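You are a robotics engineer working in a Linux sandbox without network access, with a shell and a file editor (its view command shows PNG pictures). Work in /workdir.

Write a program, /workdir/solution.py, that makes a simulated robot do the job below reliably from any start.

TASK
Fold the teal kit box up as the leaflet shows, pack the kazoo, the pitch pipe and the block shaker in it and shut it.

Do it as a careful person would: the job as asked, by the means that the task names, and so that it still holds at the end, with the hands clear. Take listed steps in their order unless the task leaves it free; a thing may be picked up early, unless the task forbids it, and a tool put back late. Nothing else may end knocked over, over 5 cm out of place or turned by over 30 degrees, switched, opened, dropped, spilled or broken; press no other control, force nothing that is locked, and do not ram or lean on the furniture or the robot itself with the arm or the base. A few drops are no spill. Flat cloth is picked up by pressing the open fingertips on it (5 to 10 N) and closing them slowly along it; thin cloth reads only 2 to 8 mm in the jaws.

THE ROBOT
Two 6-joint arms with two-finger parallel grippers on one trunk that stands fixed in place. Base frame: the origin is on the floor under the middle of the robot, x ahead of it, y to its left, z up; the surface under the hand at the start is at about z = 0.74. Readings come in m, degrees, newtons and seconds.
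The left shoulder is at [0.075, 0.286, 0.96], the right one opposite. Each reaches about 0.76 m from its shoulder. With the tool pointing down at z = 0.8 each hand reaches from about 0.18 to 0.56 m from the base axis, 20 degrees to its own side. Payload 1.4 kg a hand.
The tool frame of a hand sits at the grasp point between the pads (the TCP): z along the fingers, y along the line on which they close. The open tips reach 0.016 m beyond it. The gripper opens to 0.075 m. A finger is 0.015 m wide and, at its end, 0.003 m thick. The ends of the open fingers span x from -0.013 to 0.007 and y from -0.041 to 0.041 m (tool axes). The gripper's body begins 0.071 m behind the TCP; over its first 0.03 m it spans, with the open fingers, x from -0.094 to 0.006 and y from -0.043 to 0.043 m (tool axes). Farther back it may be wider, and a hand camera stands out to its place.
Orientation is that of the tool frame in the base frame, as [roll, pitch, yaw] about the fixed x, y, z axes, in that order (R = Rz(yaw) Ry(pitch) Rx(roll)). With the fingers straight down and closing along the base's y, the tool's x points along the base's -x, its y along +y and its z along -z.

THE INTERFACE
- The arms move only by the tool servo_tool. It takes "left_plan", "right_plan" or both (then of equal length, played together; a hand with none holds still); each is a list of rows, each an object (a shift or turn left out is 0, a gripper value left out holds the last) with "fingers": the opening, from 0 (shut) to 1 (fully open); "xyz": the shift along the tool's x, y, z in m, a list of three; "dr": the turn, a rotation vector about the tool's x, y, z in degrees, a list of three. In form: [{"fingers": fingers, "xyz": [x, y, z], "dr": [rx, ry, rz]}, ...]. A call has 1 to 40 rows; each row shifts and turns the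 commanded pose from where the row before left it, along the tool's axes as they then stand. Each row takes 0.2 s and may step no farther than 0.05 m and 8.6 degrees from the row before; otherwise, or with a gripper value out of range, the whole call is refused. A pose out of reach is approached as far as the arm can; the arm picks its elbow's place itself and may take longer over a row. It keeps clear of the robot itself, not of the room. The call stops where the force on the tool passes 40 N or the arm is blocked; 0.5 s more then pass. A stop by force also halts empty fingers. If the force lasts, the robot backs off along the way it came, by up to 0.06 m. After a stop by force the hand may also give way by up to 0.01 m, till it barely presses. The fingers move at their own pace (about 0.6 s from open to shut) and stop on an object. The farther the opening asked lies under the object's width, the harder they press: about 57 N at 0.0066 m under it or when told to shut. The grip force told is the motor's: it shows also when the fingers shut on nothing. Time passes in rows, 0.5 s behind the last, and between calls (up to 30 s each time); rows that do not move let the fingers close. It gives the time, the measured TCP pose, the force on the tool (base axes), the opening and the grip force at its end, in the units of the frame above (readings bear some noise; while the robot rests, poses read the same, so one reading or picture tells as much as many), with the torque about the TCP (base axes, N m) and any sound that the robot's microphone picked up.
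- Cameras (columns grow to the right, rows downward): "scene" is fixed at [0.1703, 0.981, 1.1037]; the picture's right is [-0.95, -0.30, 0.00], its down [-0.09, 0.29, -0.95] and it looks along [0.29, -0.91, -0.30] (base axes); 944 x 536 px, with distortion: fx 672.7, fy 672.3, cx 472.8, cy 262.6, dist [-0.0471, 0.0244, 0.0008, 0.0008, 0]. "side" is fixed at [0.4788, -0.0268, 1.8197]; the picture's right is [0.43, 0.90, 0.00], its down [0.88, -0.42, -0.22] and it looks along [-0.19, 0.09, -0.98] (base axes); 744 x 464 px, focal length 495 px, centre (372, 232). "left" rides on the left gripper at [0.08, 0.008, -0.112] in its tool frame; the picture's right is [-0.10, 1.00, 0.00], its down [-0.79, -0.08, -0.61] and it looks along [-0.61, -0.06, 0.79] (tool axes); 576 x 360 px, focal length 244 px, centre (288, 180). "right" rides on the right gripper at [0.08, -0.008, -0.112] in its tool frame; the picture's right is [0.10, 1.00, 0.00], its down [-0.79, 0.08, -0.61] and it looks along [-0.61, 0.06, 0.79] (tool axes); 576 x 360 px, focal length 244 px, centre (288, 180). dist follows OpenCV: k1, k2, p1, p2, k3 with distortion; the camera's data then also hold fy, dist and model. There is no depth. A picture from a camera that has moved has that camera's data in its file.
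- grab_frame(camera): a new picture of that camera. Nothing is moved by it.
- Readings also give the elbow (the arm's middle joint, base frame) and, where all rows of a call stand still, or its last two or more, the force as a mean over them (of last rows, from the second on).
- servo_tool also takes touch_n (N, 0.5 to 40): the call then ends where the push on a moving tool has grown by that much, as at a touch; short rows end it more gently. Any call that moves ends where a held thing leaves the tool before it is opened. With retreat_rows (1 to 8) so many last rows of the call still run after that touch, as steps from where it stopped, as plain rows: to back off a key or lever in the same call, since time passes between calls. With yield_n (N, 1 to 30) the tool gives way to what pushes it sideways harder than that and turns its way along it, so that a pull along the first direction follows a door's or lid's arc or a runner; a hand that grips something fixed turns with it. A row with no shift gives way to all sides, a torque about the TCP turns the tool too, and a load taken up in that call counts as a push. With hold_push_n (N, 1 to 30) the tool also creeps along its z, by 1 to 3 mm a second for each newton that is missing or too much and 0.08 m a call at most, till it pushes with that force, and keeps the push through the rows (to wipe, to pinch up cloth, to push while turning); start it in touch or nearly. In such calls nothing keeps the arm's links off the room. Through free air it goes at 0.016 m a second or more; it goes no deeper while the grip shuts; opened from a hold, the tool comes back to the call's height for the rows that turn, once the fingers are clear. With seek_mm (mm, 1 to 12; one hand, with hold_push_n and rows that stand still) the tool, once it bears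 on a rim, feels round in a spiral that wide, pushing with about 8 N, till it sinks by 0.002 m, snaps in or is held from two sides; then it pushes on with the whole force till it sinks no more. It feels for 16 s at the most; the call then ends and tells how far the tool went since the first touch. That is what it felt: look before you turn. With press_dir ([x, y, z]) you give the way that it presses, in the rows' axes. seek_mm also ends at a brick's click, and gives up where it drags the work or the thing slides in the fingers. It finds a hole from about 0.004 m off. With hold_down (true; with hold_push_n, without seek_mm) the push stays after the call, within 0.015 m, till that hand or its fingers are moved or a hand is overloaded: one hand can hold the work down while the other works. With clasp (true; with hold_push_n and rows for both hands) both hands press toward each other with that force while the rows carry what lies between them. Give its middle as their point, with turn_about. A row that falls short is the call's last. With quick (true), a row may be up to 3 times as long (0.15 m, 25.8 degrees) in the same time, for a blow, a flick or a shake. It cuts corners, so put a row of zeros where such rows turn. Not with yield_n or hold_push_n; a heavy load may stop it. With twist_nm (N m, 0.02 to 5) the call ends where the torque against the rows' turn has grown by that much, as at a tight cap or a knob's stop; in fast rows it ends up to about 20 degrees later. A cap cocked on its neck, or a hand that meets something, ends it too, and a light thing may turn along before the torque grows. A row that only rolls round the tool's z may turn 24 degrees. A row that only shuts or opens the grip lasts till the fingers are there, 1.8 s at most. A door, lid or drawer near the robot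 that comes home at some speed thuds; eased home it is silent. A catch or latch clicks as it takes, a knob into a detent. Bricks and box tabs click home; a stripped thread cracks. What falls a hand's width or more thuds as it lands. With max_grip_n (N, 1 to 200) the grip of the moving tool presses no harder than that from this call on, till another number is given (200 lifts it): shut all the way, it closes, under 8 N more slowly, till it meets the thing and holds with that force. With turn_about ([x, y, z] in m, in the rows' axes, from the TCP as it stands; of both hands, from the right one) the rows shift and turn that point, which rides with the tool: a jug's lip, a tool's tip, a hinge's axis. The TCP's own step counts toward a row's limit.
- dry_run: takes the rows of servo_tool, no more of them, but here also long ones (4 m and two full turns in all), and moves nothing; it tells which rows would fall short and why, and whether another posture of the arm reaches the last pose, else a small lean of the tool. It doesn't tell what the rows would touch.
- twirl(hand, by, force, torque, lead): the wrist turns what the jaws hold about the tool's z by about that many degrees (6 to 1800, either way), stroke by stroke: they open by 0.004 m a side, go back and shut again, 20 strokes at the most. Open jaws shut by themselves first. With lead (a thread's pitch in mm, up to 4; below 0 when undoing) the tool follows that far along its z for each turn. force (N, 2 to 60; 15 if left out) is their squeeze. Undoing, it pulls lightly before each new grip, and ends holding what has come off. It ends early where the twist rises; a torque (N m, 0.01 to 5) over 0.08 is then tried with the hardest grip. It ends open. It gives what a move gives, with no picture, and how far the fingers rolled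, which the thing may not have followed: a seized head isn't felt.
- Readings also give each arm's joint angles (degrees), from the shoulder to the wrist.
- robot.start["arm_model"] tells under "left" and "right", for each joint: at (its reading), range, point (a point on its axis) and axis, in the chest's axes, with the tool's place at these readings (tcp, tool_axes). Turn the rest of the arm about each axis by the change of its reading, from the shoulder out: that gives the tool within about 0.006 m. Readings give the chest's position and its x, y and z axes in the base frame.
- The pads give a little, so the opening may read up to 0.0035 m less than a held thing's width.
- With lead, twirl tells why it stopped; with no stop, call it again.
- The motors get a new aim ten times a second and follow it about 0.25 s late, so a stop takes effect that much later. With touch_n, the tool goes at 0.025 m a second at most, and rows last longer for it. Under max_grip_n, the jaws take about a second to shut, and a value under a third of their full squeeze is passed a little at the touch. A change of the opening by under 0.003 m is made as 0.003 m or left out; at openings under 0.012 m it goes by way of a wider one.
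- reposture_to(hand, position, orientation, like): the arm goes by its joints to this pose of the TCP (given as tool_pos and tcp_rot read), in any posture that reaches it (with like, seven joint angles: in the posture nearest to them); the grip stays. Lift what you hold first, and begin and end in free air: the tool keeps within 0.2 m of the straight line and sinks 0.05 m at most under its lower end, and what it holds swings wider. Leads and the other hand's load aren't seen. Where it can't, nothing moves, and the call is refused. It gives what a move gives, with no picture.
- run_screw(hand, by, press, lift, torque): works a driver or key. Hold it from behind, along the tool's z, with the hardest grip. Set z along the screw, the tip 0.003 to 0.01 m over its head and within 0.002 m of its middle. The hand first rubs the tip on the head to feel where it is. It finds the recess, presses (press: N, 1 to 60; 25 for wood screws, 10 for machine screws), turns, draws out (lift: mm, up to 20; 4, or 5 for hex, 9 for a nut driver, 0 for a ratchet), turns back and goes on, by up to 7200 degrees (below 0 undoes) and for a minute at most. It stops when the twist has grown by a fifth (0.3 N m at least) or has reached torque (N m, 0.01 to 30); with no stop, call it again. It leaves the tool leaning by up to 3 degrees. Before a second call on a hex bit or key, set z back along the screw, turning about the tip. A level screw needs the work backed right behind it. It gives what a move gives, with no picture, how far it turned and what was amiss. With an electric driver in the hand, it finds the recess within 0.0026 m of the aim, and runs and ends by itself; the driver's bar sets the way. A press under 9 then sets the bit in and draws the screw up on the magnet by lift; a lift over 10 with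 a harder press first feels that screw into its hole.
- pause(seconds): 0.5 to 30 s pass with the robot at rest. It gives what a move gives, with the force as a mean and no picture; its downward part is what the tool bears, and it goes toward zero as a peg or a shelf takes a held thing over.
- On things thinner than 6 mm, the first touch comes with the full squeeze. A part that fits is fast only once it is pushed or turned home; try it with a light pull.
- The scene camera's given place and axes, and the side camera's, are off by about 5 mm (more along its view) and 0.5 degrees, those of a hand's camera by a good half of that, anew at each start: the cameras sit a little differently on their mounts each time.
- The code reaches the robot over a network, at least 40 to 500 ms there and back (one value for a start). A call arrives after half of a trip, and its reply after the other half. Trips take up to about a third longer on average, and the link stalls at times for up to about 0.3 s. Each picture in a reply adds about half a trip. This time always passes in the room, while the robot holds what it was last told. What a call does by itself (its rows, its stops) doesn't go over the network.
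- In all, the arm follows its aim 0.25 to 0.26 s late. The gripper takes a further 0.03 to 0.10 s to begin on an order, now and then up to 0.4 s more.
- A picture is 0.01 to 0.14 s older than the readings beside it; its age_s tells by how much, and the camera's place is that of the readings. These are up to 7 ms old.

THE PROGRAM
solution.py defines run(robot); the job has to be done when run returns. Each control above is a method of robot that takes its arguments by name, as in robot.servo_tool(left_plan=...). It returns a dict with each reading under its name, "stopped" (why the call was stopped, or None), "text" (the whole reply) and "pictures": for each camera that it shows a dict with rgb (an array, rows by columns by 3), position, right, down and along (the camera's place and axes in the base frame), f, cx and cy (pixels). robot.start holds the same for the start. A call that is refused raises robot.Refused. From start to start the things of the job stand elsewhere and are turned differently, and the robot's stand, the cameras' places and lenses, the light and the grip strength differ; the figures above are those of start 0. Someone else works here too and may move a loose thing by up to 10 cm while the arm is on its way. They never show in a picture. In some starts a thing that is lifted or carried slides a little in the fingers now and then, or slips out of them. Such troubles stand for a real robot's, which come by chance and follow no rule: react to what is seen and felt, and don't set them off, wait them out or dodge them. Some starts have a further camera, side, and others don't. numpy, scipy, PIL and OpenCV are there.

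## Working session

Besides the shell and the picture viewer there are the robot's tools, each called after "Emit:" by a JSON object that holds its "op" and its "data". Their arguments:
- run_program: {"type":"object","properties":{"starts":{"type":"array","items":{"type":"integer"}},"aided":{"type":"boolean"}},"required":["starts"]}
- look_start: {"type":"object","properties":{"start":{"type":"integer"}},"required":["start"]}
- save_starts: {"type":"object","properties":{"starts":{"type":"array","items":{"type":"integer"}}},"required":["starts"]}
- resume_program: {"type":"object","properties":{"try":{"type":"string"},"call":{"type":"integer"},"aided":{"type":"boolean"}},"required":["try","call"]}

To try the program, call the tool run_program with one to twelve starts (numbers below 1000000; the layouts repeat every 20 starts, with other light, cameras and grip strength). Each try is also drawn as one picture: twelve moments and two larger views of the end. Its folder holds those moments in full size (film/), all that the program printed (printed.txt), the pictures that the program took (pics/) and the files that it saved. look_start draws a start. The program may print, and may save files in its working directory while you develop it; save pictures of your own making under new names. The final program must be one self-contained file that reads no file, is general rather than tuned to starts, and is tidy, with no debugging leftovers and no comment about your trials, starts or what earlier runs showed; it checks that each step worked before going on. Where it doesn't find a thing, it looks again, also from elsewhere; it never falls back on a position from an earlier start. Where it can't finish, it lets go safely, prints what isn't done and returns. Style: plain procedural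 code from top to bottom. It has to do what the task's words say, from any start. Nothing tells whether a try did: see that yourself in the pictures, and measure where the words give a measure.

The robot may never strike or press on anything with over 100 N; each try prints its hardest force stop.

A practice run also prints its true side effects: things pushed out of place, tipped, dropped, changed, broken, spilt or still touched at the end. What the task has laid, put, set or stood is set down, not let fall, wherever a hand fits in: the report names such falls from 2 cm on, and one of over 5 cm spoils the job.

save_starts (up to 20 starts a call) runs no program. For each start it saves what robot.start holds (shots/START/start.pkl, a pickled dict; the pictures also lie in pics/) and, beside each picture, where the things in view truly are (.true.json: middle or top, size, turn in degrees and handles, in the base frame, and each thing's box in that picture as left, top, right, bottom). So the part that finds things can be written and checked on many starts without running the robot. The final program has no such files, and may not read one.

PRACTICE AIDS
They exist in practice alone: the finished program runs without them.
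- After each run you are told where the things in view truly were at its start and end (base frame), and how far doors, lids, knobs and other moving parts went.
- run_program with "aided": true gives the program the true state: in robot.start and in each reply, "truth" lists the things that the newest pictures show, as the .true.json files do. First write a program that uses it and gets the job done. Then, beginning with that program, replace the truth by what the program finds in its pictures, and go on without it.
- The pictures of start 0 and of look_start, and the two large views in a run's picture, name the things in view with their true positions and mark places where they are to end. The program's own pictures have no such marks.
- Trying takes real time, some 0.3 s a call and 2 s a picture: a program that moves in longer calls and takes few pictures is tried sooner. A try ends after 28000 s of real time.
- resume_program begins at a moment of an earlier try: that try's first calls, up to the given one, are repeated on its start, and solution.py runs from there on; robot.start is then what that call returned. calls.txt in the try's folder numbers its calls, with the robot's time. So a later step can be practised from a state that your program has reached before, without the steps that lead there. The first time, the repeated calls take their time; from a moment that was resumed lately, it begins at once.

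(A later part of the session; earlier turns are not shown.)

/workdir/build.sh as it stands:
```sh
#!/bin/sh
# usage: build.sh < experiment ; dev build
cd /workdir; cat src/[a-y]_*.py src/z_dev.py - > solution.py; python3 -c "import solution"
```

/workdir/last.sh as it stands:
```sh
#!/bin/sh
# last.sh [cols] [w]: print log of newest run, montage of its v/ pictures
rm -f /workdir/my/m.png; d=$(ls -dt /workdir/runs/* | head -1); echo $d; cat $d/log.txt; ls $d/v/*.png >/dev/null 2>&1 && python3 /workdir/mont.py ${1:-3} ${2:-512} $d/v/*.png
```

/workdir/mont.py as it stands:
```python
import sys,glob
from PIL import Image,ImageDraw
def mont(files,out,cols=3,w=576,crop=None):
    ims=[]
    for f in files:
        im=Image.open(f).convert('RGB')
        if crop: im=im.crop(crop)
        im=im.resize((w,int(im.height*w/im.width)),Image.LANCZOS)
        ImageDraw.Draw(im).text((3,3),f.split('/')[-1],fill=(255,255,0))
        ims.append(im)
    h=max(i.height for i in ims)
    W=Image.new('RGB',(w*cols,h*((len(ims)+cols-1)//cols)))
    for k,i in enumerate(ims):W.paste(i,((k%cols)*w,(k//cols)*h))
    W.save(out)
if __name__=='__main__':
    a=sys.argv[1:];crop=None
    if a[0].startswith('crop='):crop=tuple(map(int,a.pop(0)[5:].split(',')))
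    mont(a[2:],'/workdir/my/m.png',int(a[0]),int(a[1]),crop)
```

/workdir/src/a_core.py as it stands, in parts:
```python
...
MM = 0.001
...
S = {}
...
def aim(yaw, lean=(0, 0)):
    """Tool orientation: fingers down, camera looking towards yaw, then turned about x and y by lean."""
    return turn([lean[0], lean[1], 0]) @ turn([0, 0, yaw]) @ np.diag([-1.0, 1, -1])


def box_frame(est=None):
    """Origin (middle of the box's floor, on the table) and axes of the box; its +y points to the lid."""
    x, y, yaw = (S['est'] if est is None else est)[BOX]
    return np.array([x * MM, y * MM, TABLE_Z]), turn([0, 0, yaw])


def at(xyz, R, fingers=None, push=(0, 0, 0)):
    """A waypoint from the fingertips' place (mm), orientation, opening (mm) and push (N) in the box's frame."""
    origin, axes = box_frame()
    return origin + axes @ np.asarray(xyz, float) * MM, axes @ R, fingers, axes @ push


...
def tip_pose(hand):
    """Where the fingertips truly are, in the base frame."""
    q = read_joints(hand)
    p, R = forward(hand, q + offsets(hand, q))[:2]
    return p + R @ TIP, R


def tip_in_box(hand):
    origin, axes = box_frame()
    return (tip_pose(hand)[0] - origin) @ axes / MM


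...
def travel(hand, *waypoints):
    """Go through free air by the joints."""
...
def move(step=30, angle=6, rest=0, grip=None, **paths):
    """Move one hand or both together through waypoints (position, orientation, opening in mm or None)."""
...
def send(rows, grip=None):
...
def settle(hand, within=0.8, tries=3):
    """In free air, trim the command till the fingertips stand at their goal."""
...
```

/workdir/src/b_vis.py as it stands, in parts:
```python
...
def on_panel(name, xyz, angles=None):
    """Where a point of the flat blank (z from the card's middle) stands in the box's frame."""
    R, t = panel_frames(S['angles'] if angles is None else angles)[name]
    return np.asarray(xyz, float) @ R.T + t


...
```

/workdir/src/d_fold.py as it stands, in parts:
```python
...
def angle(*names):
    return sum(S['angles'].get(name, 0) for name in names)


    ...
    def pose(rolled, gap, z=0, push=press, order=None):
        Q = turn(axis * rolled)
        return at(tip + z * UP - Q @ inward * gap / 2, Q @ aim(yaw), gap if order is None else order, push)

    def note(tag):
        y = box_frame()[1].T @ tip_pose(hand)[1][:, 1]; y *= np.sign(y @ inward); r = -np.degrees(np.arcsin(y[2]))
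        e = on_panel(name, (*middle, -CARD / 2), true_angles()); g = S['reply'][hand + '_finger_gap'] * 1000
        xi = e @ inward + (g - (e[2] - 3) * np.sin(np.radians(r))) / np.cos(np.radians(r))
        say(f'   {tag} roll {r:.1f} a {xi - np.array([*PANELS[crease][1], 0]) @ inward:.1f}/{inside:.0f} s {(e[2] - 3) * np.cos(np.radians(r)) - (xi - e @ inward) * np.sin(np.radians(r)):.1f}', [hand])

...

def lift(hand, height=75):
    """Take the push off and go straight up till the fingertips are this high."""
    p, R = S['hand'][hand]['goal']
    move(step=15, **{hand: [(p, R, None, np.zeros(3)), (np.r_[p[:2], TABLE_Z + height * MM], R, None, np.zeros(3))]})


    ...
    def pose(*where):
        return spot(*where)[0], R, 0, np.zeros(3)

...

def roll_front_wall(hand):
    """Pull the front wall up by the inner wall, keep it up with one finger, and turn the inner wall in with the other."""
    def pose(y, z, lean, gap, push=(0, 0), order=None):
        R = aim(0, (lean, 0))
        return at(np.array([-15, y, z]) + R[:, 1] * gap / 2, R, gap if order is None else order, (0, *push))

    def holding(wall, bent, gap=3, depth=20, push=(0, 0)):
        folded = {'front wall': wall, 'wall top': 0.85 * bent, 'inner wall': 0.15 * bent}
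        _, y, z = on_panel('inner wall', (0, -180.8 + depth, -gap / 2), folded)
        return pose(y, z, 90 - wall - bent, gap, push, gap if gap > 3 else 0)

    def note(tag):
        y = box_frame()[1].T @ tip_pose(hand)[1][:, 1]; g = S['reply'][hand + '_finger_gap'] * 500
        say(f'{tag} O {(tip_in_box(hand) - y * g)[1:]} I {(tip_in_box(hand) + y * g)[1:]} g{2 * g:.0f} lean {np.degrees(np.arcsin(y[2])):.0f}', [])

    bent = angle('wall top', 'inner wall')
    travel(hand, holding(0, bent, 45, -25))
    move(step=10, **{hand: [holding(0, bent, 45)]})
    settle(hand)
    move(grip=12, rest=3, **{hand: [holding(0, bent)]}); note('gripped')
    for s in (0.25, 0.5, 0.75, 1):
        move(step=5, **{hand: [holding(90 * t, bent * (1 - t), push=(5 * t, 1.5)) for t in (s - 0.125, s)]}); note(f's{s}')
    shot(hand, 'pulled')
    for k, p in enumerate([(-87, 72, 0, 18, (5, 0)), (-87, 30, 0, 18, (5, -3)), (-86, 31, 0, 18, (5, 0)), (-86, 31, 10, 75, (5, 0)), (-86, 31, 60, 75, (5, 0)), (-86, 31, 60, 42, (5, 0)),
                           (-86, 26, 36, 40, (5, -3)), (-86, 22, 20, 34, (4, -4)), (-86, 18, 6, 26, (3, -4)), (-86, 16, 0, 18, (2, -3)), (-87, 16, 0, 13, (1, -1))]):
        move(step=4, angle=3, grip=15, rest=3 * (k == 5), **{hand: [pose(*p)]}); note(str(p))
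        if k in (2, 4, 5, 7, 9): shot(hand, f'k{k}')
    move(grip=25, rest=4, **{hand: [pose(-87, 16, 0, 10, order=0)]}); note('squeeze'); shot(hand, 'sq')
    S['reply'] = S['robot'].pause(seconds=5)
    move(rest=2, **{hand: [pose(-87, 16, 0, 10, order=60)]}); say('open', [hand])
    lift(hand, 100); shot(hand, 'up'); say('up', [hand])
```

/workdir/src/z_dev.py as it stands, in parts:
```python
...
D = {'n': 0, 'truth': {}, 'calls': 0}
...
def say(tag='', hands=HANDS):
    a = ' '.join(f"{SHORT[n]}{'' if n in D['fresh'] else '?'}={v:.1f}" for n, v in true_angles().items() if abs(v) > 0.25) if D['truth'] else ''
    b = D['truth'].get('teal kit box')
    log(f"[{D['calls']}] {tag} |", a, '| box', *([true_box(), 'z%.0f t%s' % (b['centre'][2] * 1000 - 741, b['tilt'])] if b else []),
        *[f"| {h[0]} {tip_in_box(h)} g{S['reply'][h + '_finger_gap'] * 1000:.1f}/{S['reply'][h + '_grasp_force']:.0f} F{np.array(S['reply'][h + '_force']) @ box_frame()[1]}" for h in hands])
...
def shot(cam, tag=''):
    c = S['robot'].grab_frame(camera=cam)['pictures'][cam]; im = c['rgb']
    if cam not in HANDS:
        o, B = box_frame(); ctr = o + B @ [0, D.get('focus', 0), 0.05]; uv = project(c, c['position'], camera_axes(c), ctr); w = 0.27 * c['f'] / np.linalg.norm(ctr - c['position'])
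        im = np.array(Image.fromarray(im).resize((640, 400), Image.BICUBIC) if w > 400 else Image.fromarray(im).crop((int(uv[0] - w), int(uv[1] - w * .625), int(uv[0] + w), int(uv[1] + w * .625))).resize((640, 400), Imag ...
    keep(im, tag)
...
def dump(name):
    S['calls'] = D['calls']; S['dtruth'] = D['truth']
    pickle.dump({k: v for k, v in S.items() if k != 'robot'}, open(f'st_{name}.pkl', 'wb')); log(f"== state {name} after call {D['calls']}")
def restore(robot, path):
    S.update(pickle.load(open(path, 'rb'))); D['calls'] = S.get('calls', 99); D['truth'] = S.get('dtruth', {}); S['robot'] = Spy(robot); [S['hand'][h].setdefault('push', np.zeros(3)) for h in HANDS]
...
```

```bash
cd /workdir && ./last.sh 4 420
```

```text
/workdir/runs/026_start13
126 [372.8  88.   -6.4]
130 (130, 139, array([ 3.3, -4.2,  0.6,  0.1, -0. ,  0.4])) [372.3  91.6  -6.8]
== state preroll after call 222
[228] gripped O [-149.7   30. ] I [-126.    33.7] g24 lean 9 | nS=73.0 nFE=80.1 WT=71.5 IW=9.8 fS=80.1 nBE=83.0 fFE=77.8 fBE=73.3 | box [373.  98.  -6.] z0 t0
[229] s0.25 O [-134.7   48.9] I [-132.1   49.2] g3 lean 6 | nS=73.0 FW=8.5 nFE=80.1 WT=69.3 IW=8.4 fS=80.1 nBE=83.0 fFE=77.8 fBE=73.1 | box [373.  98.  -6.] z0 t0
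[230] s0.5 O [-128.4   58.3] I [-125.8   58.5] g3 lean 3 | nS=73.0 FW=20.4 nFE=80.1 WT=63.9 IW=6.9 fS=80.1 nBE=83.0 fFE=77.8 fBE=72.9 | box [373.  98.  -6.] z0 t0
[231] s0.75 O [-114.7   71.6] I [-111.5   71.6] g3 lean 0 | nS=73.0 FW=40.4 nFE=80.1 WT=53.5 IW=4.1 fS=80.1 nBE=83.0 fFE=77.8 fBE=72.4 | box [373.  98.  -6.] z0 t0
[232] s1 O [-86.2  77.9] I [-80.8  77.9] g5 lean 0 | nS=73.0 FW=62.3 nFE=80.1 WT=53.0 IW=4.3 fS=80.1 nBE=83.0 fFE=82.9 fBE=72.4 | box [373.  98.  -6.] z0 t0
[234] (-87, 72, 0, 18, (5, 0)) O [-61.3  79.4] I [-43.2  81.1] g18 lean 5 | nS=73.0 FW=28.9 nFE=80.1 WT=65.3 IW=10.6 fS=80.1 nBE=83.0 fFE=78.7 fBE=72.3 | box [373.  98.  -6.] z0 t0
[235] (-87, 30, 0, 18, (5, -3)) O [-61.2  28. ] I [-43.   29.5] g18 lean 5 | nS=73.0 FW=28.9 nFE=80.1 WT=65.3 IW=10.6 fS=80.1 nBE=83.0 fFE=78.7 fBE=72.3 | box [373.  98.  -6.] z0 t0
[236] (-86, 31, 0, 18, (5, 0)) O [-57.3  35.9] I [-39.1  37.5] g18 lean 5 | nS=73.0 FW=28.9 nFE=80.1 WT=65.3 IW=10.6 fS=80.1 nBE=83.0 fFE=78.7 fBE=72.3 | box [373.  98.  -6.] z0 t0
[238] (-86, 31, 10, 75, (5, 0)) O [-57.9  38.6] I [14.4 58.3] g75 lean 15 | nS=73.0 FW=28.9 nFE=80.1 WT=65.3 IW=10.6 fS=80.1 nBE=83.0 fFE=78.7 fBE=72.1 | box [373.  98.  -6.] z0 t0
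[239] (-86, 31, 60, 75, (5, 0)) O [-73.1  44. ] I [-38.7 110.4] g75 lean 63 | nS=73.0 FW=0.6 nFE=80.1 WT=78.1 IW=10.6 fS=80.1 nBE=83.0 fFE=78.7 fBE=72.0 | box [373.  98.  -6.] z0 t0
[241] (-86, 31, 60, 42, (5, 0)) O [-72.6  45.3] I [-53.9  83.1] g42 lean 63 | nS=73.0 FW=1.0 nFE=80.1 WT=80.9 IW=10.8 fS=80.1 nBE=83.0 fFE=78.7 fBE=72.0 | box [373.  98.  -6.] z0 t0
[243] (-86, 26, 36, 40, (5, -3)) O [-74.   28.3] I [-43.1  52.8] g39 lean 38 | nS=73.0 FW=10.7 nFE=80.1 WT=71.2 IW=10.6 fS=80.1 nBE=83.0 fFE=78.7 fBE=71.9 | box [373.  98.  -6.] z0 t0
[244] (-86, 22, 20, 34, (4, -4)) O [-75.3  16.7] I [-44.4  29.1] g33 lean 22 | nS=73.0 FW=10.7 nFE=80.1 WT=71.2 IW=10.6 fS=80.1 nBE=83.0 fFE=78.7 fBE=71.9 | box [373.  98.  -6.] z0 t0
[246] (-86, 18, 6, 26, (3, -4)) O [-77.6   9.7] I [-50.3  13.4] g28 lean 8 | nS=73.0 FW=10.7 nFE=80.1 WT=71.2 IW=10.6 fS=80.1 nBE=82.9 fFE=78.6 fBE=71.8 | box [373.  98.  -6.] z0 t0
[247] (-86, 16, 0, 18, (2, -3)) O [-78.7   9.4] I [-60.5   9.8] g18 lean 1 | nS=73.0 FW=10.7 nFE=80.1 WT=71.2 IW=10.6 fS=80.1 nBE=82.9 fFE=78.6 fBE=71.8 | box [373.  98.  -6.] z0 t0
[249] (-87, 16, 0, 13, (1, -1)) O [-83.   12.2] I [-70.5  12.3] g12 lean 1 | nS=73.0 FW=10.7 nFE=80.1 WT=71.2 IW=10.6 fS=80.1 nBE=82.9 fFE=78.6 fBE=71.8 | box [373.  98.  -6.] z0 t0
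[250] squeeze O [-82.7  12.7] I [-82.7  12.7] g0 lean 0 | nS=73.0 FW=10.7 nFE=80.1 WT=71.2 IW=10.6 fS=80.1 nBE=82.9 fFE=78.6 fBE=71.7 | box [373.  98.  -6.] z0 t0
[253] open | nS=73.0 FW=10.7 nFE=80.1 WT=71.0 IW=10.5 fS=80.1 nBE=82.9 fFE=78.6 fBE=71.7 | box [373.  98.  -6.] z0 t0 | r [-14.9 -83.1  12.7] g59.8/0 F[ 2.6  2.7 -1.8]
[255] up | nS=73.0 FW=10.7 nFE=80.1 WT=70.9 IW=10.4 fS=80.1 nBE=82.9 fFE=78.6 fBE=71.7 | box [373.  98.  -6.] z0 t0 | r [-13.9 -84.3  96.8] g59.8/0 F[-2.3 -1.7 -1.8]
== state front after call 257
```

View /workdir/my/m.png

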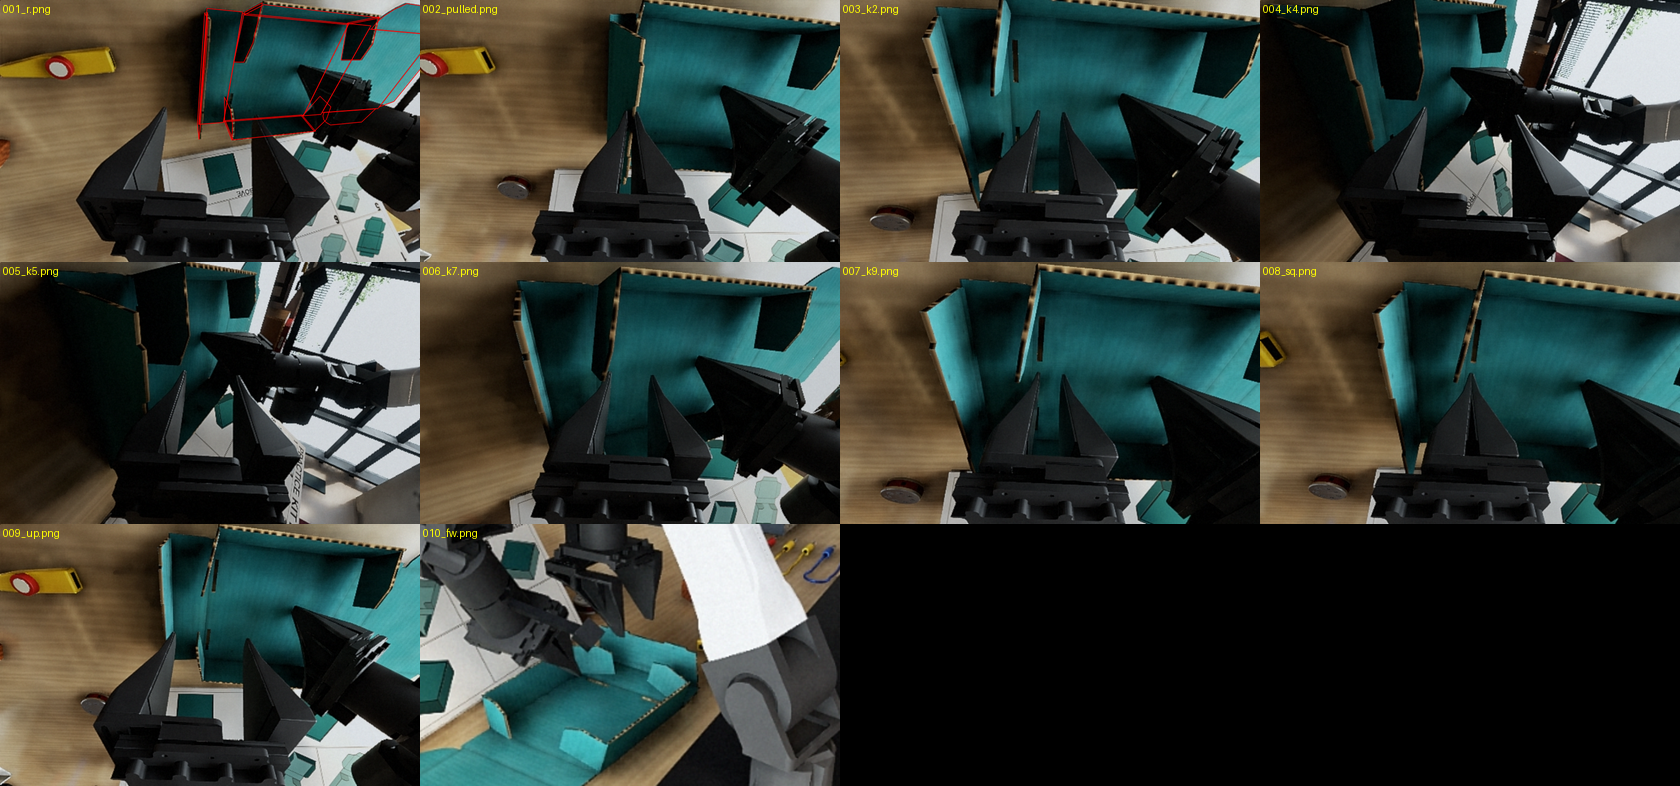

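```bash
cd /workdir && python3 - <<'E'
s=open('src/d_fold.py').read()
s=s.replace("gap=3, depth=20,","gap=3, depth=30,")
s=s.replace("move(grip=12, rest=3, **{hand: [holding(0, bent)]}); note('gripped')","close_on(hand, 30); note('gripped')")
s=s.replace("push=(5 * t, 1.5))","push=(6 * t, 3 - 2 * t))")
s=s.replace("[(-87, 72, 0, 18, (5, 0)), (-87, 30, 0, 18, (5, -3)),","[(-87, 60, 0, 3, (5, 0), 0), (-87, 60, 0, 8, (3, -2)), (-87, 30, 0, 10, (4, -3)),")
s=s.replace("if k in (2, 4, 5, 7, 9)","if k in (3, 5, 6, 8, 10)").replace("rest=3 * (k == 5)","rest=5 * (k == 6)")
s=s.replace("move(grip=25, rest=4, **{hand: [pose(-87, 16, 0, 10, order=0)]}); note('squeeze')","close_on(hand, 30); note('squeeze')")
s=s.replace("def lift(hand","""def close_on(hand, newtons):
    \"\"\"Shut the fingers with this force, and tell the opening (mm) at which they stop.\"\"\"
    for _ in range(3):
        before = S['reply'][hand + '_finger_gap']
        send({hand: [{'fingers': 0}]}, newtons)
        if abs(S['reply'][hand + '_finger_gap'] - before) < 0.0005:
            break
    return S['reply'][hand + '_finger_gap'] / MM


def lift(hand""")
open('src/d_fold.py','w').write(s)
E
cat > exp.py <<'E'
def exp(robot):
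    restore(robot, '/workdir/runs/026_start13/st_preroll.pkl'); D['focus'] = -0.08
    roll_front_wall('right')
    lift('left'); shot('scene', 'fw'); dump('front')
E
./build.sh < exp.py
```

```text
(no output)
```

Emit:
{"op": "resume_program", "data": {"try": "026_start13", "call": 222, "aided": true}}

```text
start 13: the program ran to its end; ended at 618 s after 38 calls; force stops 0; side effects: none; picture: runs/027_start13/film.png
truly, at the start (base frame, m): teal kit box middle [0.365, 0.103, 0.741], turned -3.0 degrees; kazoo middle [0.323, -0.196, 0.753], turned 91.0 degrees; teal kit box inside top [0.365, 0.104, 0.743], turned -3.0 degrees; pitch pipe middle [0.555, -0.205, 0.749], turned 166.0 degrees; block shaker middle [0.412, -0.341, 0.755], turned -123.0 degrees; teal kit box left side middle [0.261, 0.108, 0.741], turned to 0.0 degrees (shut 90.0, open 0.0); teal kit box front wall middle [0.359, -0.007, 0.741], turned to -0.0 degrees (shut 90.0, open 0.0); teal kit box left front ear middle [0.255, -0.003, 0.741], turned to -0.0 degrees (shut 90.0, open 0.0); teal kit box wall top middle [0.357, -0.032, 0.741], turned to -0.0 degrees (shut 90.0, open 0.0); teal kit box inner wall middle [0.356, -0.058, 0.741], turned to 0.0 degrees (shut 90.0, open 0.0); teal kit box back wall middle [0.371, 0.212, 0.741], turned to -0.0 degrees (shut 90.0, open 0.0); teal kit box right side middle [0.469, 0.097, 0.741], turned to 0.0 degrees (shut 90.0, open 0.0); teal kit box left back ear middle [0.267, 0.217, 0.741], turned to 0.0 degrees (shut 90.0, open 0.0); teal kit box right front ear middle [0.462, -0.015, 0.741], turned to -0.0 degrees (shut 90.0, open 0.0); teal kit box right back ear middle [0.475, 0.205, 0.741], turned to 0.0 degrees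 (shut 90.0, open 0.0); leaflet middle [0.61, 0.089, 0.873], turned -91.0 degrees
truly, at the end (base frame, m): teal kit box middle [0.372, 0.098, 0.742], turned -6.0 degrees; kazoo middle [0.323, -0.196, 0.753], turned 91.0 degrees; teal kit box inside top [0.372, 0.1, 0.743], turned -6.0 degrees; pitch pipe middle [0.555, -0.205, 0.749], turned 166.0 degrees; block shaker middle [0.412, -0.341, 0.755], turned -123.0 degrees; teal kit box inner wall middle [0.359, -0.016, 0.804], turned to 1.8 degrees (shut 90.0, open 0.0); teal kit box wall top middle [0.359, -0.018, 0.779], turned to 42.6 degrees (shut 90.0, open 0.0); teal kit box left front ear middle [0.304, 0.017, 0.769], turned to 80.1 degrees (shut 90.0, open 0.0); teal kit box left back ear middle [0.321, 0.191, 0.768], turned to 82.9 degrees (shut 90.0, open 0.0); teal kit box front wall middle [0.36, -0.003, 0.759], turned to 48.7 degrees (shut 90.0, open 0.0); teal kit box left side middle [0.287, 0.108, 0.764], turned to 79.5 degrees (shut 90.0, open 0.0); teal kit box right back ear middle [0.443, 0.182, 0.768], turned to 71.1 degrees (shut 90.0, open 0.0); teal kit box right front ear middle [0.419, 0.003, 0.768], turned to 78.7 degrees (shut 90.0, open 0.0); teal kit box back wall middle [0.384, 0.207, 0.741], turned to -0.0 degrees (shut 90.0, open 0.0); teal kit box right side middle [0.457, 0.088, 0.764], turned to 80.3 degrees (shut 90.0, open 0.0); teal kit box lid middle [0.396, 0.31, 0.741], turned to 0.0 degrees (shut 90.0, open 0.0)
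truly, parts that move: teal kit box left side turns from 90 (shut) to 0 (open) degrees: 0 at the start, 0 to 91.7 on the way, 79.5 at the end; teal kit box front wall turns from 90 (shut) to 0 (open) degrees: -0 at the start, -0 to 92.3 on the way, 48.7 at the end; teal kit box left front ear turns from 90 (shut) to 0 (open) degrees: -0 at the start, -0 to 118.8 on the way, 80.1 at the end; teal kit box wall top turns from 90 (shut) to 0 (open) degrees: -0 at the start, -0 to 94.1 on the way, 42.6 at the end; teal kit box inner wall turns from 90 (shut) to 0 (open) degrees: 0 at the start, -7.3 to 12.6 on the way, 1.8 at the end; teal kit box back wall turns from 90 (shut) to 0 (open) degrees: -0 at the start, -0.1 to -0 on the way, -0 at the end; teal kit box right side turns from 90 (shut) to 0 (open) degrees: 0 at the start, 0 to 91.1 on the way, 80.3 at the end; teal kit box left back ear turns from 90 (shut) to 0 (open) degrees: 0 at the start, 0 to 83 on the way, 82.9 at the end
```

```bash
cd /workdir && ./last.sh 3 420
```

```text
/workdir/runs/027_start13
[229] gripped O [-136.2   20.4] I [-134.    20.8] g2 lean 9 | nS=73.0 nFE=80.1 WT=71.6 IW=9.9 fS=80.1 nBE=83.0 fFE=77.8 fBE=73.6 | box [373.  98.  -6.] z0 t0
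[230] s0.25 O [-132.8   34.6] I [-130.6   34.8] g2 lean 7 | nS=73.0 FW=16.4 nFE=80.1 WT=59.9 IW=7.2 fS=80.1 nBE=83.0 fFE=77.8 fBE=73.3 | box [373.  98.  -6.] z0 t0
[231] s0.5 O [-123.4   49.4] I [-121.2   49.6] g2 lean 4 | nS=73.0 FW=38.1 nFE=80.1 WT=44.5 IW=3.8 fS=80.1 nBE=83.0 fFE=77.8 fBE=72.0 | box [372.  98.  -6.] z0 t0
[232] s0.75 O [-107.9   61. ] I [-105.7   61.1] g2 lean 2 | nS=73.0 FW=61.1 nFE=80.1 WT=28.0 fS=80.2 nBE=83.0 fFE=82.6 fBE=71.9 | box [372.  98.  -6.] z0 t0
[233] s1 O [-84.1  66.9] I [-81.9  66.9] g2 lean 1 | nS=73.0 FW=90.7 nFE=91.4 WT=5.5 IW=-5.8 fS=80.2 nBE=83.0 fFE=90.9 fBE=71.8 | box [372.  98.  -6.] z0 t0
[235] (-87, 60, 0, 3, (5, 0), 0) O [-84.3  66.4] I [-81.7  66.5] g3 lean 1 | nS=73.0 FW=90.7 nFE=91.4 WT=5.8 IW=-5.8 fS=80.2 nBE=83.0 fFE=90.9 fBE=71.8 | box [372.  98.  -7.] z0 t0
[236] (-87, 60, 0, 8, (3, -2)) O [-85.5  65.4] I [-77.5  65.4] g8 lean 0 | nS=73.0 FW=84.8 nFE=87.8 WT=23.3 IW=-5.7 fS=80.2 nBE=83.0 fFE=88.4 fBE=71.7 | box [372.  98.  -7.] z0 t0
[237] (-87, 30, 0, 10, (4, -3)) O [-85.2  60.3] I [-71.1  60.5] g14 lean 1 | nS=73.0 FW=78.2 nFE=85.5 WT=44.7 IW=-7.3 fS=80.2 nBE=83.0 fFE=86.9 fBE=71.6 | box [372.  98.  -7.] z0 t0
[238] (-86, 31, 0, 18, (5, 0)) O [-77.7  60.3] I [-58.8  61. ] g19 lean 2 | nS=73.0 FW=85.3 nFE=93.2 WT=44.6 IW=-5.9 fS=80.2 nBE=83.0 fFE=89.7 fBE=71.6 | box [372.  98.  -7.] z0 t0
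[240] (-86, 31, 10, 75, (5, 0)) O [-66.2  51.2] I [ 6.4 69.6] g75 lean 14 | nS=80.1 FW=92.3 nFE=118.8 WT=71.3 IW=3.0 fS=83.1 nBE=83.0 fFE=110.6 fBE=71.4 | box [372.  98.  -7.] z0 t0
[241] (-86, 31, 60, 75, (5, 0)) O [-69.5  53.4] I [-36.9 120.8] g75 lean 64 | nS=79.7 FW=90.8 nFE=116.0 WT=71.4 IW=3.0 fS=82.8 nBE=83.0 fFE=108.1 fBE=71.4 | box [372.  98.  -7.] z0 t0
[243] (-86, 31, 60, 42, (5, 0)) O [-67.9  57.5] I [-51.3  94.4] g41 lean 65 | nS=80.0 FW=86.1 nFE=101.5 WT=67.7 IW=4.1 fS=82.4 nBE=83.0 fFE=96.8 fBE=71.4 | box [372.  98.  -7.] z0 t0
[245] (-86, 26, 36, 40, (5, -3)) O [-60.8  52. ] I [-31.3  79.9] g41 lean 43 | nS=82.8 FW=91.6 nFE=109.8 WT=68.5 IW=8.9 fS=84.2 nBE=82.9 fFE=104.3 fBE=71.4 | box [372.  98.  -7.] z0 t0
[246] (-86, 22, 20, 34, (4, -4)) O [-60.   49.4] I [-29.4  64.8] g34 lean 27 | nS=84.1 FW=91.4 nFE=110.5 WT=71.0 IW=10.9 fS=85.0 nBE=82.9 fFE=104.6 fBE=71.4 | box [372.  98.  -7.] z0 t0
[248] (-86, 18, 6, 26, (3, -4)) O [-59.8  42.3] I [-35.7  47.3] g25 lean 12 | nS=91.5 FW=91.2 nFE=108.3 WT=87.6 IW=11.4 fS=90.8 nBE=82.9 fFE=104.3 fBE=71.4 | box [372.  98.  -7.] z0 t0
[249] (-86, 16, 0, 18, (2, -3)) O [-60.   41.8] I [-41.5  43.7] g19 lean 6 | nS=91.7 FW=91.1 nFE=108.0 WT=88.3 IW=11.3 fS=91.1 nBE=82.9 fFE=104.1 fBE=71.4 | box [372.  98.  -7.] z0 t0
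[251] (-87, 16, 0, 13, (1, -1)) O [-61.7  42.3] I [-49.5  43.5] g12 lean 6 | nS=91.7 FW=91.1 nFE=107.6 WT=88.5 IW=11.3 fS=91.1 nBE=82.9 fFE=104.0 fBE=71.4 | box [372.  98.  -7.] z0 t0
[253] squeeze O [-61.3  41.9] I [-61.3  41.9] g0 lean 4 | nS=91.7 FW=90.7 nFE=106.8 WT=89.5 IW=10.5 fS=90.7 nBE=82.9 fFE=93.1 fBE=71.4 | box [372.  98.  -7.] z0 t0
[256] open | nS=91.7 FW=85.8 nFE=98.7 WT=94.1 IW=12.6 fS=89.5 nBE=82.9 fFE=89.3 fBE=71.4 | box [372.  98.  -6.] z0 t0 | r [-11.6 -38.7  46.9] g58.9/0 F[0.  7.4 8.3]
[258] up | nS=79.5 FW=48.7 nFE=80.1 WT=42.6 IW=1.8 fS=85.2 nBE=82.9 fFE=82.9 fBE=71.4 | box [372.  98.  -6.] z0 t0 | r [-14.3 -82.6  97.7] g59.5/0 F[ 1.7  1.3 -1.1]
== state front after call 260
```

View /workdir/my/m.png

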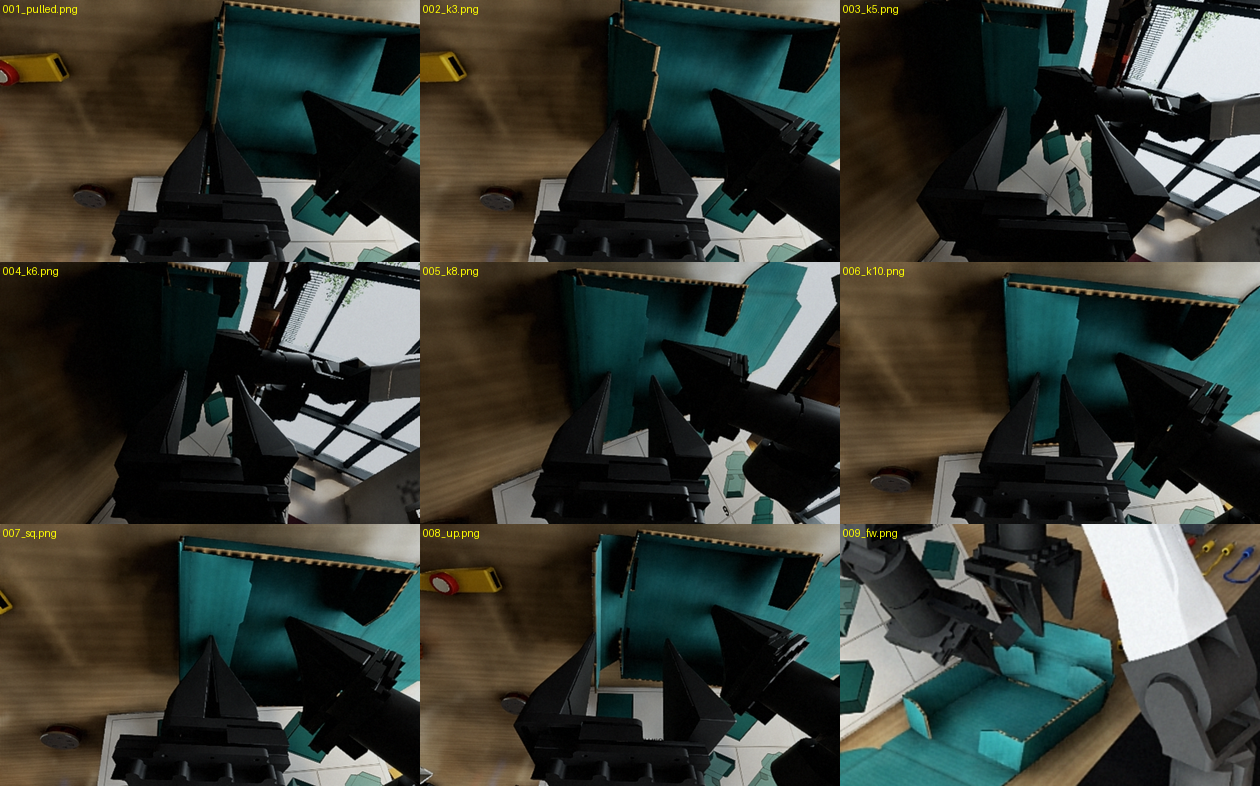

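```bash
cd /workdir && python3 - <<'E'
s=open('src/d_fold.py').read()
i=s.index('def roll_front_wall')
s=s[:i]+'''def note2(hand, tag):
    y = box_frame()[1].T @ tip_pose(hand)[1][:, 1]; g = S['reply'][hand + '_finger_gap'] * 500
    say(f'{tag} O {(tip_in_box(hand) - y * g)[1:]} I {(tip_in_box(hand) + y * g)[1:]} g{2 * g:.0f} lean {np.degrees(np.arcsin(y[2])):.0f}', [])


def pull_front_wall(hand):
    """Take the inner wall by its faces, pull the front wall upright by it, and keep it so till the crease sets."""
    def pose(wall, bent, gap=0, depth=30, push=(0, 0)):
        folded = {'front wall': wall, 'wall top': 0.85 * bent, 'inner wall': 0.15 * bent}
        return at(on_panel('inner wall', (-15, -180.8 + depth, 0), folded), aim(0, (90 - wall - bent, 0)), gap, (0, *push))

    bent = angle('wall top', 'inner wall')
    travel(hand, pose(0, bent, 45, -25))
    move(step=10, **{hand: [pose(0, bent, 45)]})
    settle(hand)
    close_on(hand, 30); note2(hand, 'gripped')
    move(step=5, **{hand: [pose(90 * s, bent * (1 - s), push=(5 * s, 3 - 2 * s)) for s in np.linspace(0.125, 1, 8)]})
    S['reply'] = S['robot'].pause(seconds=8); note2(hand, 'pulled')
    move(step=8, **{hand: [pose(70, 20), pose(52, 38), pose(52, 38, 45), pose(52, 38, 45), pose(52, 38, 45, -20)]})
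    note2(hand, 'let go')


def roll_inner_wall(hand):
    """Push the inner wall over with one finger, bring the other up behind the front wall, and squeeze."""
    def pose(y, z, lean, gap, push=(0, 0), order=None):
        R = aim(0, (lean, 0))
        return at(np.array([-15, y, z]) - R[:, 1] * gap / 2, R, gap if order is None else order, (0, *push))

    move(step=12, **{hand: [pose(-145, 112, 15, 45), pose(-140, 66, 15, 45)]})
    for k, p in enumerate([(-115, 68, 15, 45, (1, 0)), (-90, 74, 15, 45, (2, 0)), (-68, 70, 15, 45, (2, -1)), (-57, 57, 15, 45, (2, -3)), (-55, 45, 15, 38, (1, -5)),
                           (-58, 33, 12, 32, (0, -6)), (-65, 24, 8, 24, (0, -6)), (-73, 19, 3, 16, (0, -5)), (-76, 18, 0, 13, (0, -3))]):
        move(step=4, angle=3, grip=200, **{hand: [pose(*p)]}); note2(hand, str(p))
        if k in (2, 4, 6, 8): shot(hand, f'k{k}')
    close_on(hand, 30); note2(hand, 'squeeze'); shot(hand, 'sq')
    S['reply'] = S['robot'].pause(seconds=5)
    move(rest=2, **{hand: [pose(-78, 18, 0, 10, order=60)]}); say('open', [hand])
    lift(hand, 100); shot(hand, 'up'); say('up', [hand])
'''
open('src/d_fold.py','w').write(s)
E
cat > exp.py <<'E'
def exp(robot):
    restore(robot, '/workdir/runs/026_start13/st_preroll.pkl'); D['focus'] = -0.08
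    pull_front_wall('right'); dump('pulled')
    roll_inner_wall('right')
    lift('left'); shot('scene', 'fw'); dump('front')
E
./build.sh < exp.py
```

```text
(no output)
```

Emit:
{"op": "resume_program", "data": {"try": "026_start13", "call": 222, "aided": true}}

```text
start 13: the program ran to its end; ended at 623 s after 33 calls; force stops 0; side effects: none; picture: runs/028_start13/film.png
truly, at the start (base frame, m): teal kit box middle [0.365, 0.103, 0.741], turned -3.0 degrees; kazoo middle [0.323, -0.196, 0.753], turned 91.0 degrees; teal kit box inside top [0.365, 0.104, 0.743], turned -3.0 degrees; pitch pipe middle [0.555, -0.205, 0.749], turned 166.0 degrees; block shaker middle [0.412, -0.341, 0.755], turned -123.0 degrees; teal kit box left side middle [0.261, 0.108, 0.741], turned to 0.0 degrees (shut 90.0, open 0.0); teal kit box front wall middle [0.359, -0.007, 0.741], turned to -0.0 degrees (shut 90.0, open 0.0); teal kit box left front ear middle [0.255, -0.003, 0.741], turned to -0.0 degrees (shut 90.0, open 0.0); teal kit box wall top middle [0.357, -0.032, 0.741], turned to -0.0 degrees (shut 90.0, open 0.0); teal kit box inner wall middle [0.356, -0.058, 0.741], turned to 0.0 degrees (shut 90.0, open 0.0); teal kit box back wall middle [0.371, 0.212, 0.741], turned to -0.0 degrees (shut 90.0, open 0.0); teal kit box right side middle [0.469, 0.097, 0.741], turned to 0.0 degrees (shut 90.0, open 0.0); teal kit box left back ear middle [0.267, 0.217, 0.741], turned to 0.0 degrees (shut 90.0, open 0.0); teal kit box right front ear middle [0.462, -0.015, 0.741], turned to -0.0 degrees (shut 90.0, open 0.0); teal kit box right back ear middle [0.475, 0.205, 0.741], turned to 0.0 degrees (shut 90.0, open 0.0); leaflet middle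 [0.61, 0.089, 0.873], turned -91.0 degrees
truly, at the end (base frame, m): teal kit box middle [0.373, 0.098, 0.742], turned -6.0 degrees; kazoo middle [0.323, -0.196, 0.753], turned 91.0 degrees; teal kit box inside top [0.373, 0.099, 0.743], turned -6.0 degrees; pitch pipe middle [0.555, -0.205, 0.749], turned 166.0 degrees; block shaker middle [0.412, -0.341, 0.755], turned -123.0 degrees; teal kit box inner wall middle [0.362, -0.004, 0.803], turned to 20.6 degrees (shut 90.0, open 0.0); teal kit box wall top middle [0.36, -0.015, 0.781], turned to 47.7 degrees (shut 90.0, open 0.0); teal kit box left back ear middle [0.321, 0.19, 0.768], turned to 82.9 degrees (shut 90.0, open 0.0); teal kit box left front ear middle [0.305, 0.016, 0.769], turned to 80.1 degrees (shut 90.0, open 0.0); teal kit box front wall middle [0.362, -0.002, 0.759], turned to 52.1 degrees (shut 90.0, open 0.0); teal kit box left side middle [0.287, 0.107, 0.764], turned to 79.5 degrees (shut 90.0, open 0.0); teal kit box right front ear middle [0.42, 0.004, 0.768], turned to 79.9 degrees (shut 90.0, open 0.0); teal kit box right back ear middle [0.443, 0.182, 0.768], turned to 71.4 degrees (shut 90.0, open 0.0); teal kit box back wall middle [0.384, 0.206, 0.742], turned to 0.0 degrees (shut 90.0, open 0.0); teal kit box right side middle [0.457, 0.089, 0.764], turned to 80.3 degrees (shut 90.0, open 0.0); teal kit box lid middle [0.395, 0.31, 0.741], turned to -0.0 degrees (shut 90.0, open 0.0)
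truly, parts that move: teal kit box left side turns from 90 (shut) to 0 (open) degrees: 0 at the start, 0 to 91.9 on the way, 79.5 at the end; teal kit box front wall turns from 90 (shut) to 0 (open) degrees: -0 at the start, -0 to 91.4 on the way, 52.1 at the end; teal kit box left front ear turns from 90 (shut) to 0 (open) degrees: -0 at the start, -0 to 115.8 on the way, 80.1 at the end; teal kit box wall top turns from 90 (shut) to 0 (open) degrees: -0 at the start, -0 to 98.4 on the way, 47.7 at the end; teal kit box inner wall turns from 90 (shut) to 0 (open) degrees: 0 at the start, -1.9 to 42.3 on the way, 20.6 at the end; teal kit box back wall turns from 90 (shut) to 0 (open) degrees: -0 at the start, -0 to -0 on the way, 0 at the end; teal kit box right side turns from 90 (shut) to 0 (open) degrees: 0 at the start, 0 to 90 on the way, 80.3 at the end; teal kit box left back ear turns from 90 (shut) to 0 (open) degrees: 0 at the start, 0 to 83 on the way, 82.9 at the end
```

```bash
cd /workdir && ./last.sh 4 420
```

```text
/workdir/runs/028_start13
[229] gripped O [-137.3   19.3] I [-135.1   19.7] g2 lean 9 | nS=73.0 nFE=80.0 WT=69.0 IW=12.0 fS=80.1 nBE=83.0 fFE=77.8 fBE=72.3 | box [373.  98.  -6.] z0 t0
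[231] pulled O [-88.2  65.6] I [-86.   65.6] g2 lean 0 | nS=73.0 FW=86.6 nFE=88.4 WT=6.2 IW=-1.9 fS=80.1 nBE=82.9 fFE=88.8 fBE=72.0 | box [372.  98.  -6.] z0 t0
[232] let go O [-139.7  104.2] I [-95.2 104. ] g44 lean -0 | nS=73.0 FW=49.2 nFE=80.1 WT=35.9 IW=4.9 fS=80.1 nBE=82.9 fFE=78.8 fBE=71.8 | box [372.  98.  -6.] z0 t0
== state pulled after call 232
[234] (-115, 68, 15, 45, (1, 0)) O [-157.2   56.8] I [-114.3   68.6] g44 lean 15 | nS=73.0 FW=52.5 nFE=80.1 WT=39.7 IW=4.9 fS=80.1 nBE=82.9 fFE=79.9 fBE=71.7 | box [372.  98.  -6.] z0 t0
[235] (-90, 74, 15, 45, (2, 0)) O [-128.6   63.1] I [-85.8  75.4] g44 lean 16 | nS=73.0 FW=69.1 nFE=82.1 WT=47.6 IW=6.0 fS=80.1 nBE=82.9 fFE=84.7 fBE=71.7 | box [372.  98.  -6.] z0 t0
[236] (-68, 70, 15, 45, (2, -1)) O [-108.7   57.8] I [-65.8  69.6] g44 lean 15 | nS=73.2 FW=81.3 nFE=93.9 WT=54.0 IW=7.3 fS=80.1 nBE=82.9 fFE=87.6 fBE=71.7 | box [372.  98.  -6.] z0 t0
[238] (-57, 57, 15, 45, (2, -3)) O [-95.8  45.7] I [-52.9  57.8] g44 lean 16 | nS=78.5 FW=89.0 nFE=109.5 WT=63.3 IW=11.1 fS=82.5 nBE=82.9 fFE=99.9 fBE=71.7 | box [372.  98.  -6.] z0 t0
[239] (-55, 45, 15, 38, (1, -5)) O [-87.2  39.2] I [-50.   49.9] g39 lean 16 | nS=83.0 FW=91.4 nFE=115.8 WT=67.8 IW=15.6 fS=84.7 nBE=82.9 fFE=104.2 fBE=71.7 | box [372.  98.  -6.] z0 t0
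[241] (-58, 33, 12, 32, (0, -6)) O [-87.3  37.3] I [-55.6  44.7] g33 lean 13 | nS=87.2 FW=91.1 nFE=114.7 WT=74.6 IW=16.9 fS=86.9 nBE=82.9 fFE=104.0 fBE=71.7 | box [372.  98.  -6.] z0 t0
[242] (-65, 24, 8, 24, (0, -6)) O [-87.   36.1] I [-62.1  40.4] g25 lean 10 | nS=91.8 FW=91.0 nFE=111.3 WT=82.9 IW=18.3 fS=89.8 nBE=82.9 fFE=101.8 fBE=71.7 | box [372.  98.  -6.] z0 t0
[244] (-73, 19, 3, 16, (0, -5)) O [-86.8  37.9] I [-62.4  40.4] g25 lean 6 | nS=91.8 FW=91.0 nFE=110.1 WT=82.1 IW=20.8 fS=89.9 nBE=82.9 fFE=101.1 fBE=71.7 | box [372.  98.  -6.] z0 t0
[245] (-76, 18, 0, 13, (0, -3)) O [-86.9  39.1] I [-63.3  40.5] g24 lean 3 | nS=91.9 FW=91.0 nFE=108.6 WT=80.3 IW=25.3 fS=89.9 nBE=82.9 fFE=100.4 fBE=71.7 | box [372.  98.  -6.] z0 t0
[248] squeeze O [-87.   38.9] I [-75.5  39.1] g12 lean 1 | nS=90.1 FW=90.5 nFE=90.0 WT=98.2 IW=42.3 fS=90.0 nBE=82.9 fFE=90.0 fBE=71.7 | box [372.  98.  -6.] z0 t0
[251] open | nS=89.0 FW=88.9 nFE=89.5 WT=88.6 IW=29.4 fS=89.0 nBE=82.9 fFE=89.5 fBE=71.7 | box [372.  98.  -6.] z0 t0 | r [-13.4 -81.   30.6] g60.2/0 F[-1.4 -1.3  1.8]
[253] up | nS=79.5 FW=52.1 nFE=80.1 WT=47.7 IW=20.6 fS=82.7 nBE=82.9 fFE=81.8 fBE=71.6 | box [372.  98.  -6.] z0 t0 | r [-14.1 -85.   96.3] g60.2/0 F[ 2.3  2.  -0.8]
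== state front after call 255
```

View /workdir/my/m.png

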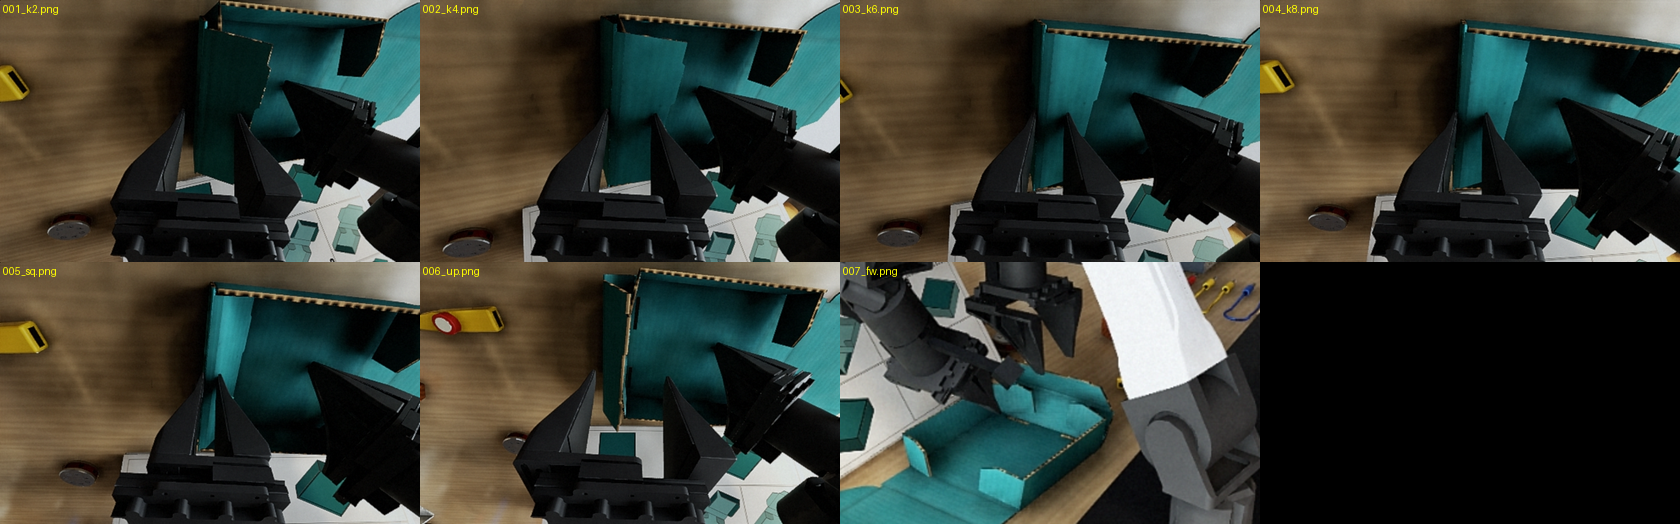

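```bash
cd /workdir && python3 - <<'E'
s=open('src/d_fold.py').read()
a=s.index("    for k, p in enumerate([(-115, 68"); b=s.index("    close_on(hand, 30); note2(hand, 'squeeze')")
s=s[:a]+'''    for k, p in enumerate([(-115, 68, 15, 50, (1, 0)), (-90, 74, 15, 50, (2, 0)), (-68, 70, 12, 50, (2, -1)), (-57, 57, 8, 50, (2, -3)), (-54, 45, 4, 50, (1, -5)),
                           (-53, 34, 2, 50, (0, -7)), (-54, 24, 0, 48, (0, -7)), (-57, 20, 0, 42, (0, -6)), (-62, 18, 0, 28, (0, -5)), (-70, 17, 0, 19, (0, -4)), (-75, 17, 0, 14, (0, -3))]):
        move(step=4, angle=3, grip=200, **{hand: [pose(*p)]}); note2(hand, str(p))
        if k in (5, 7, 10): shot(hand, f'k{k}')
'''+s[b:]
open('src/d_fold.py','w').write(s)
E
cat > exp.py <<'E'
def exp(robot):
    restore(robot, '/workdir/runs/028_start13/st_pulled.pkl'); D['focus'] = -0.08
    roll_inner_wall('right')
    lift('left'); shot('scene', 'fw'); dump('front')
E
./build.sh < exp.py
```

```text
(no output)
```

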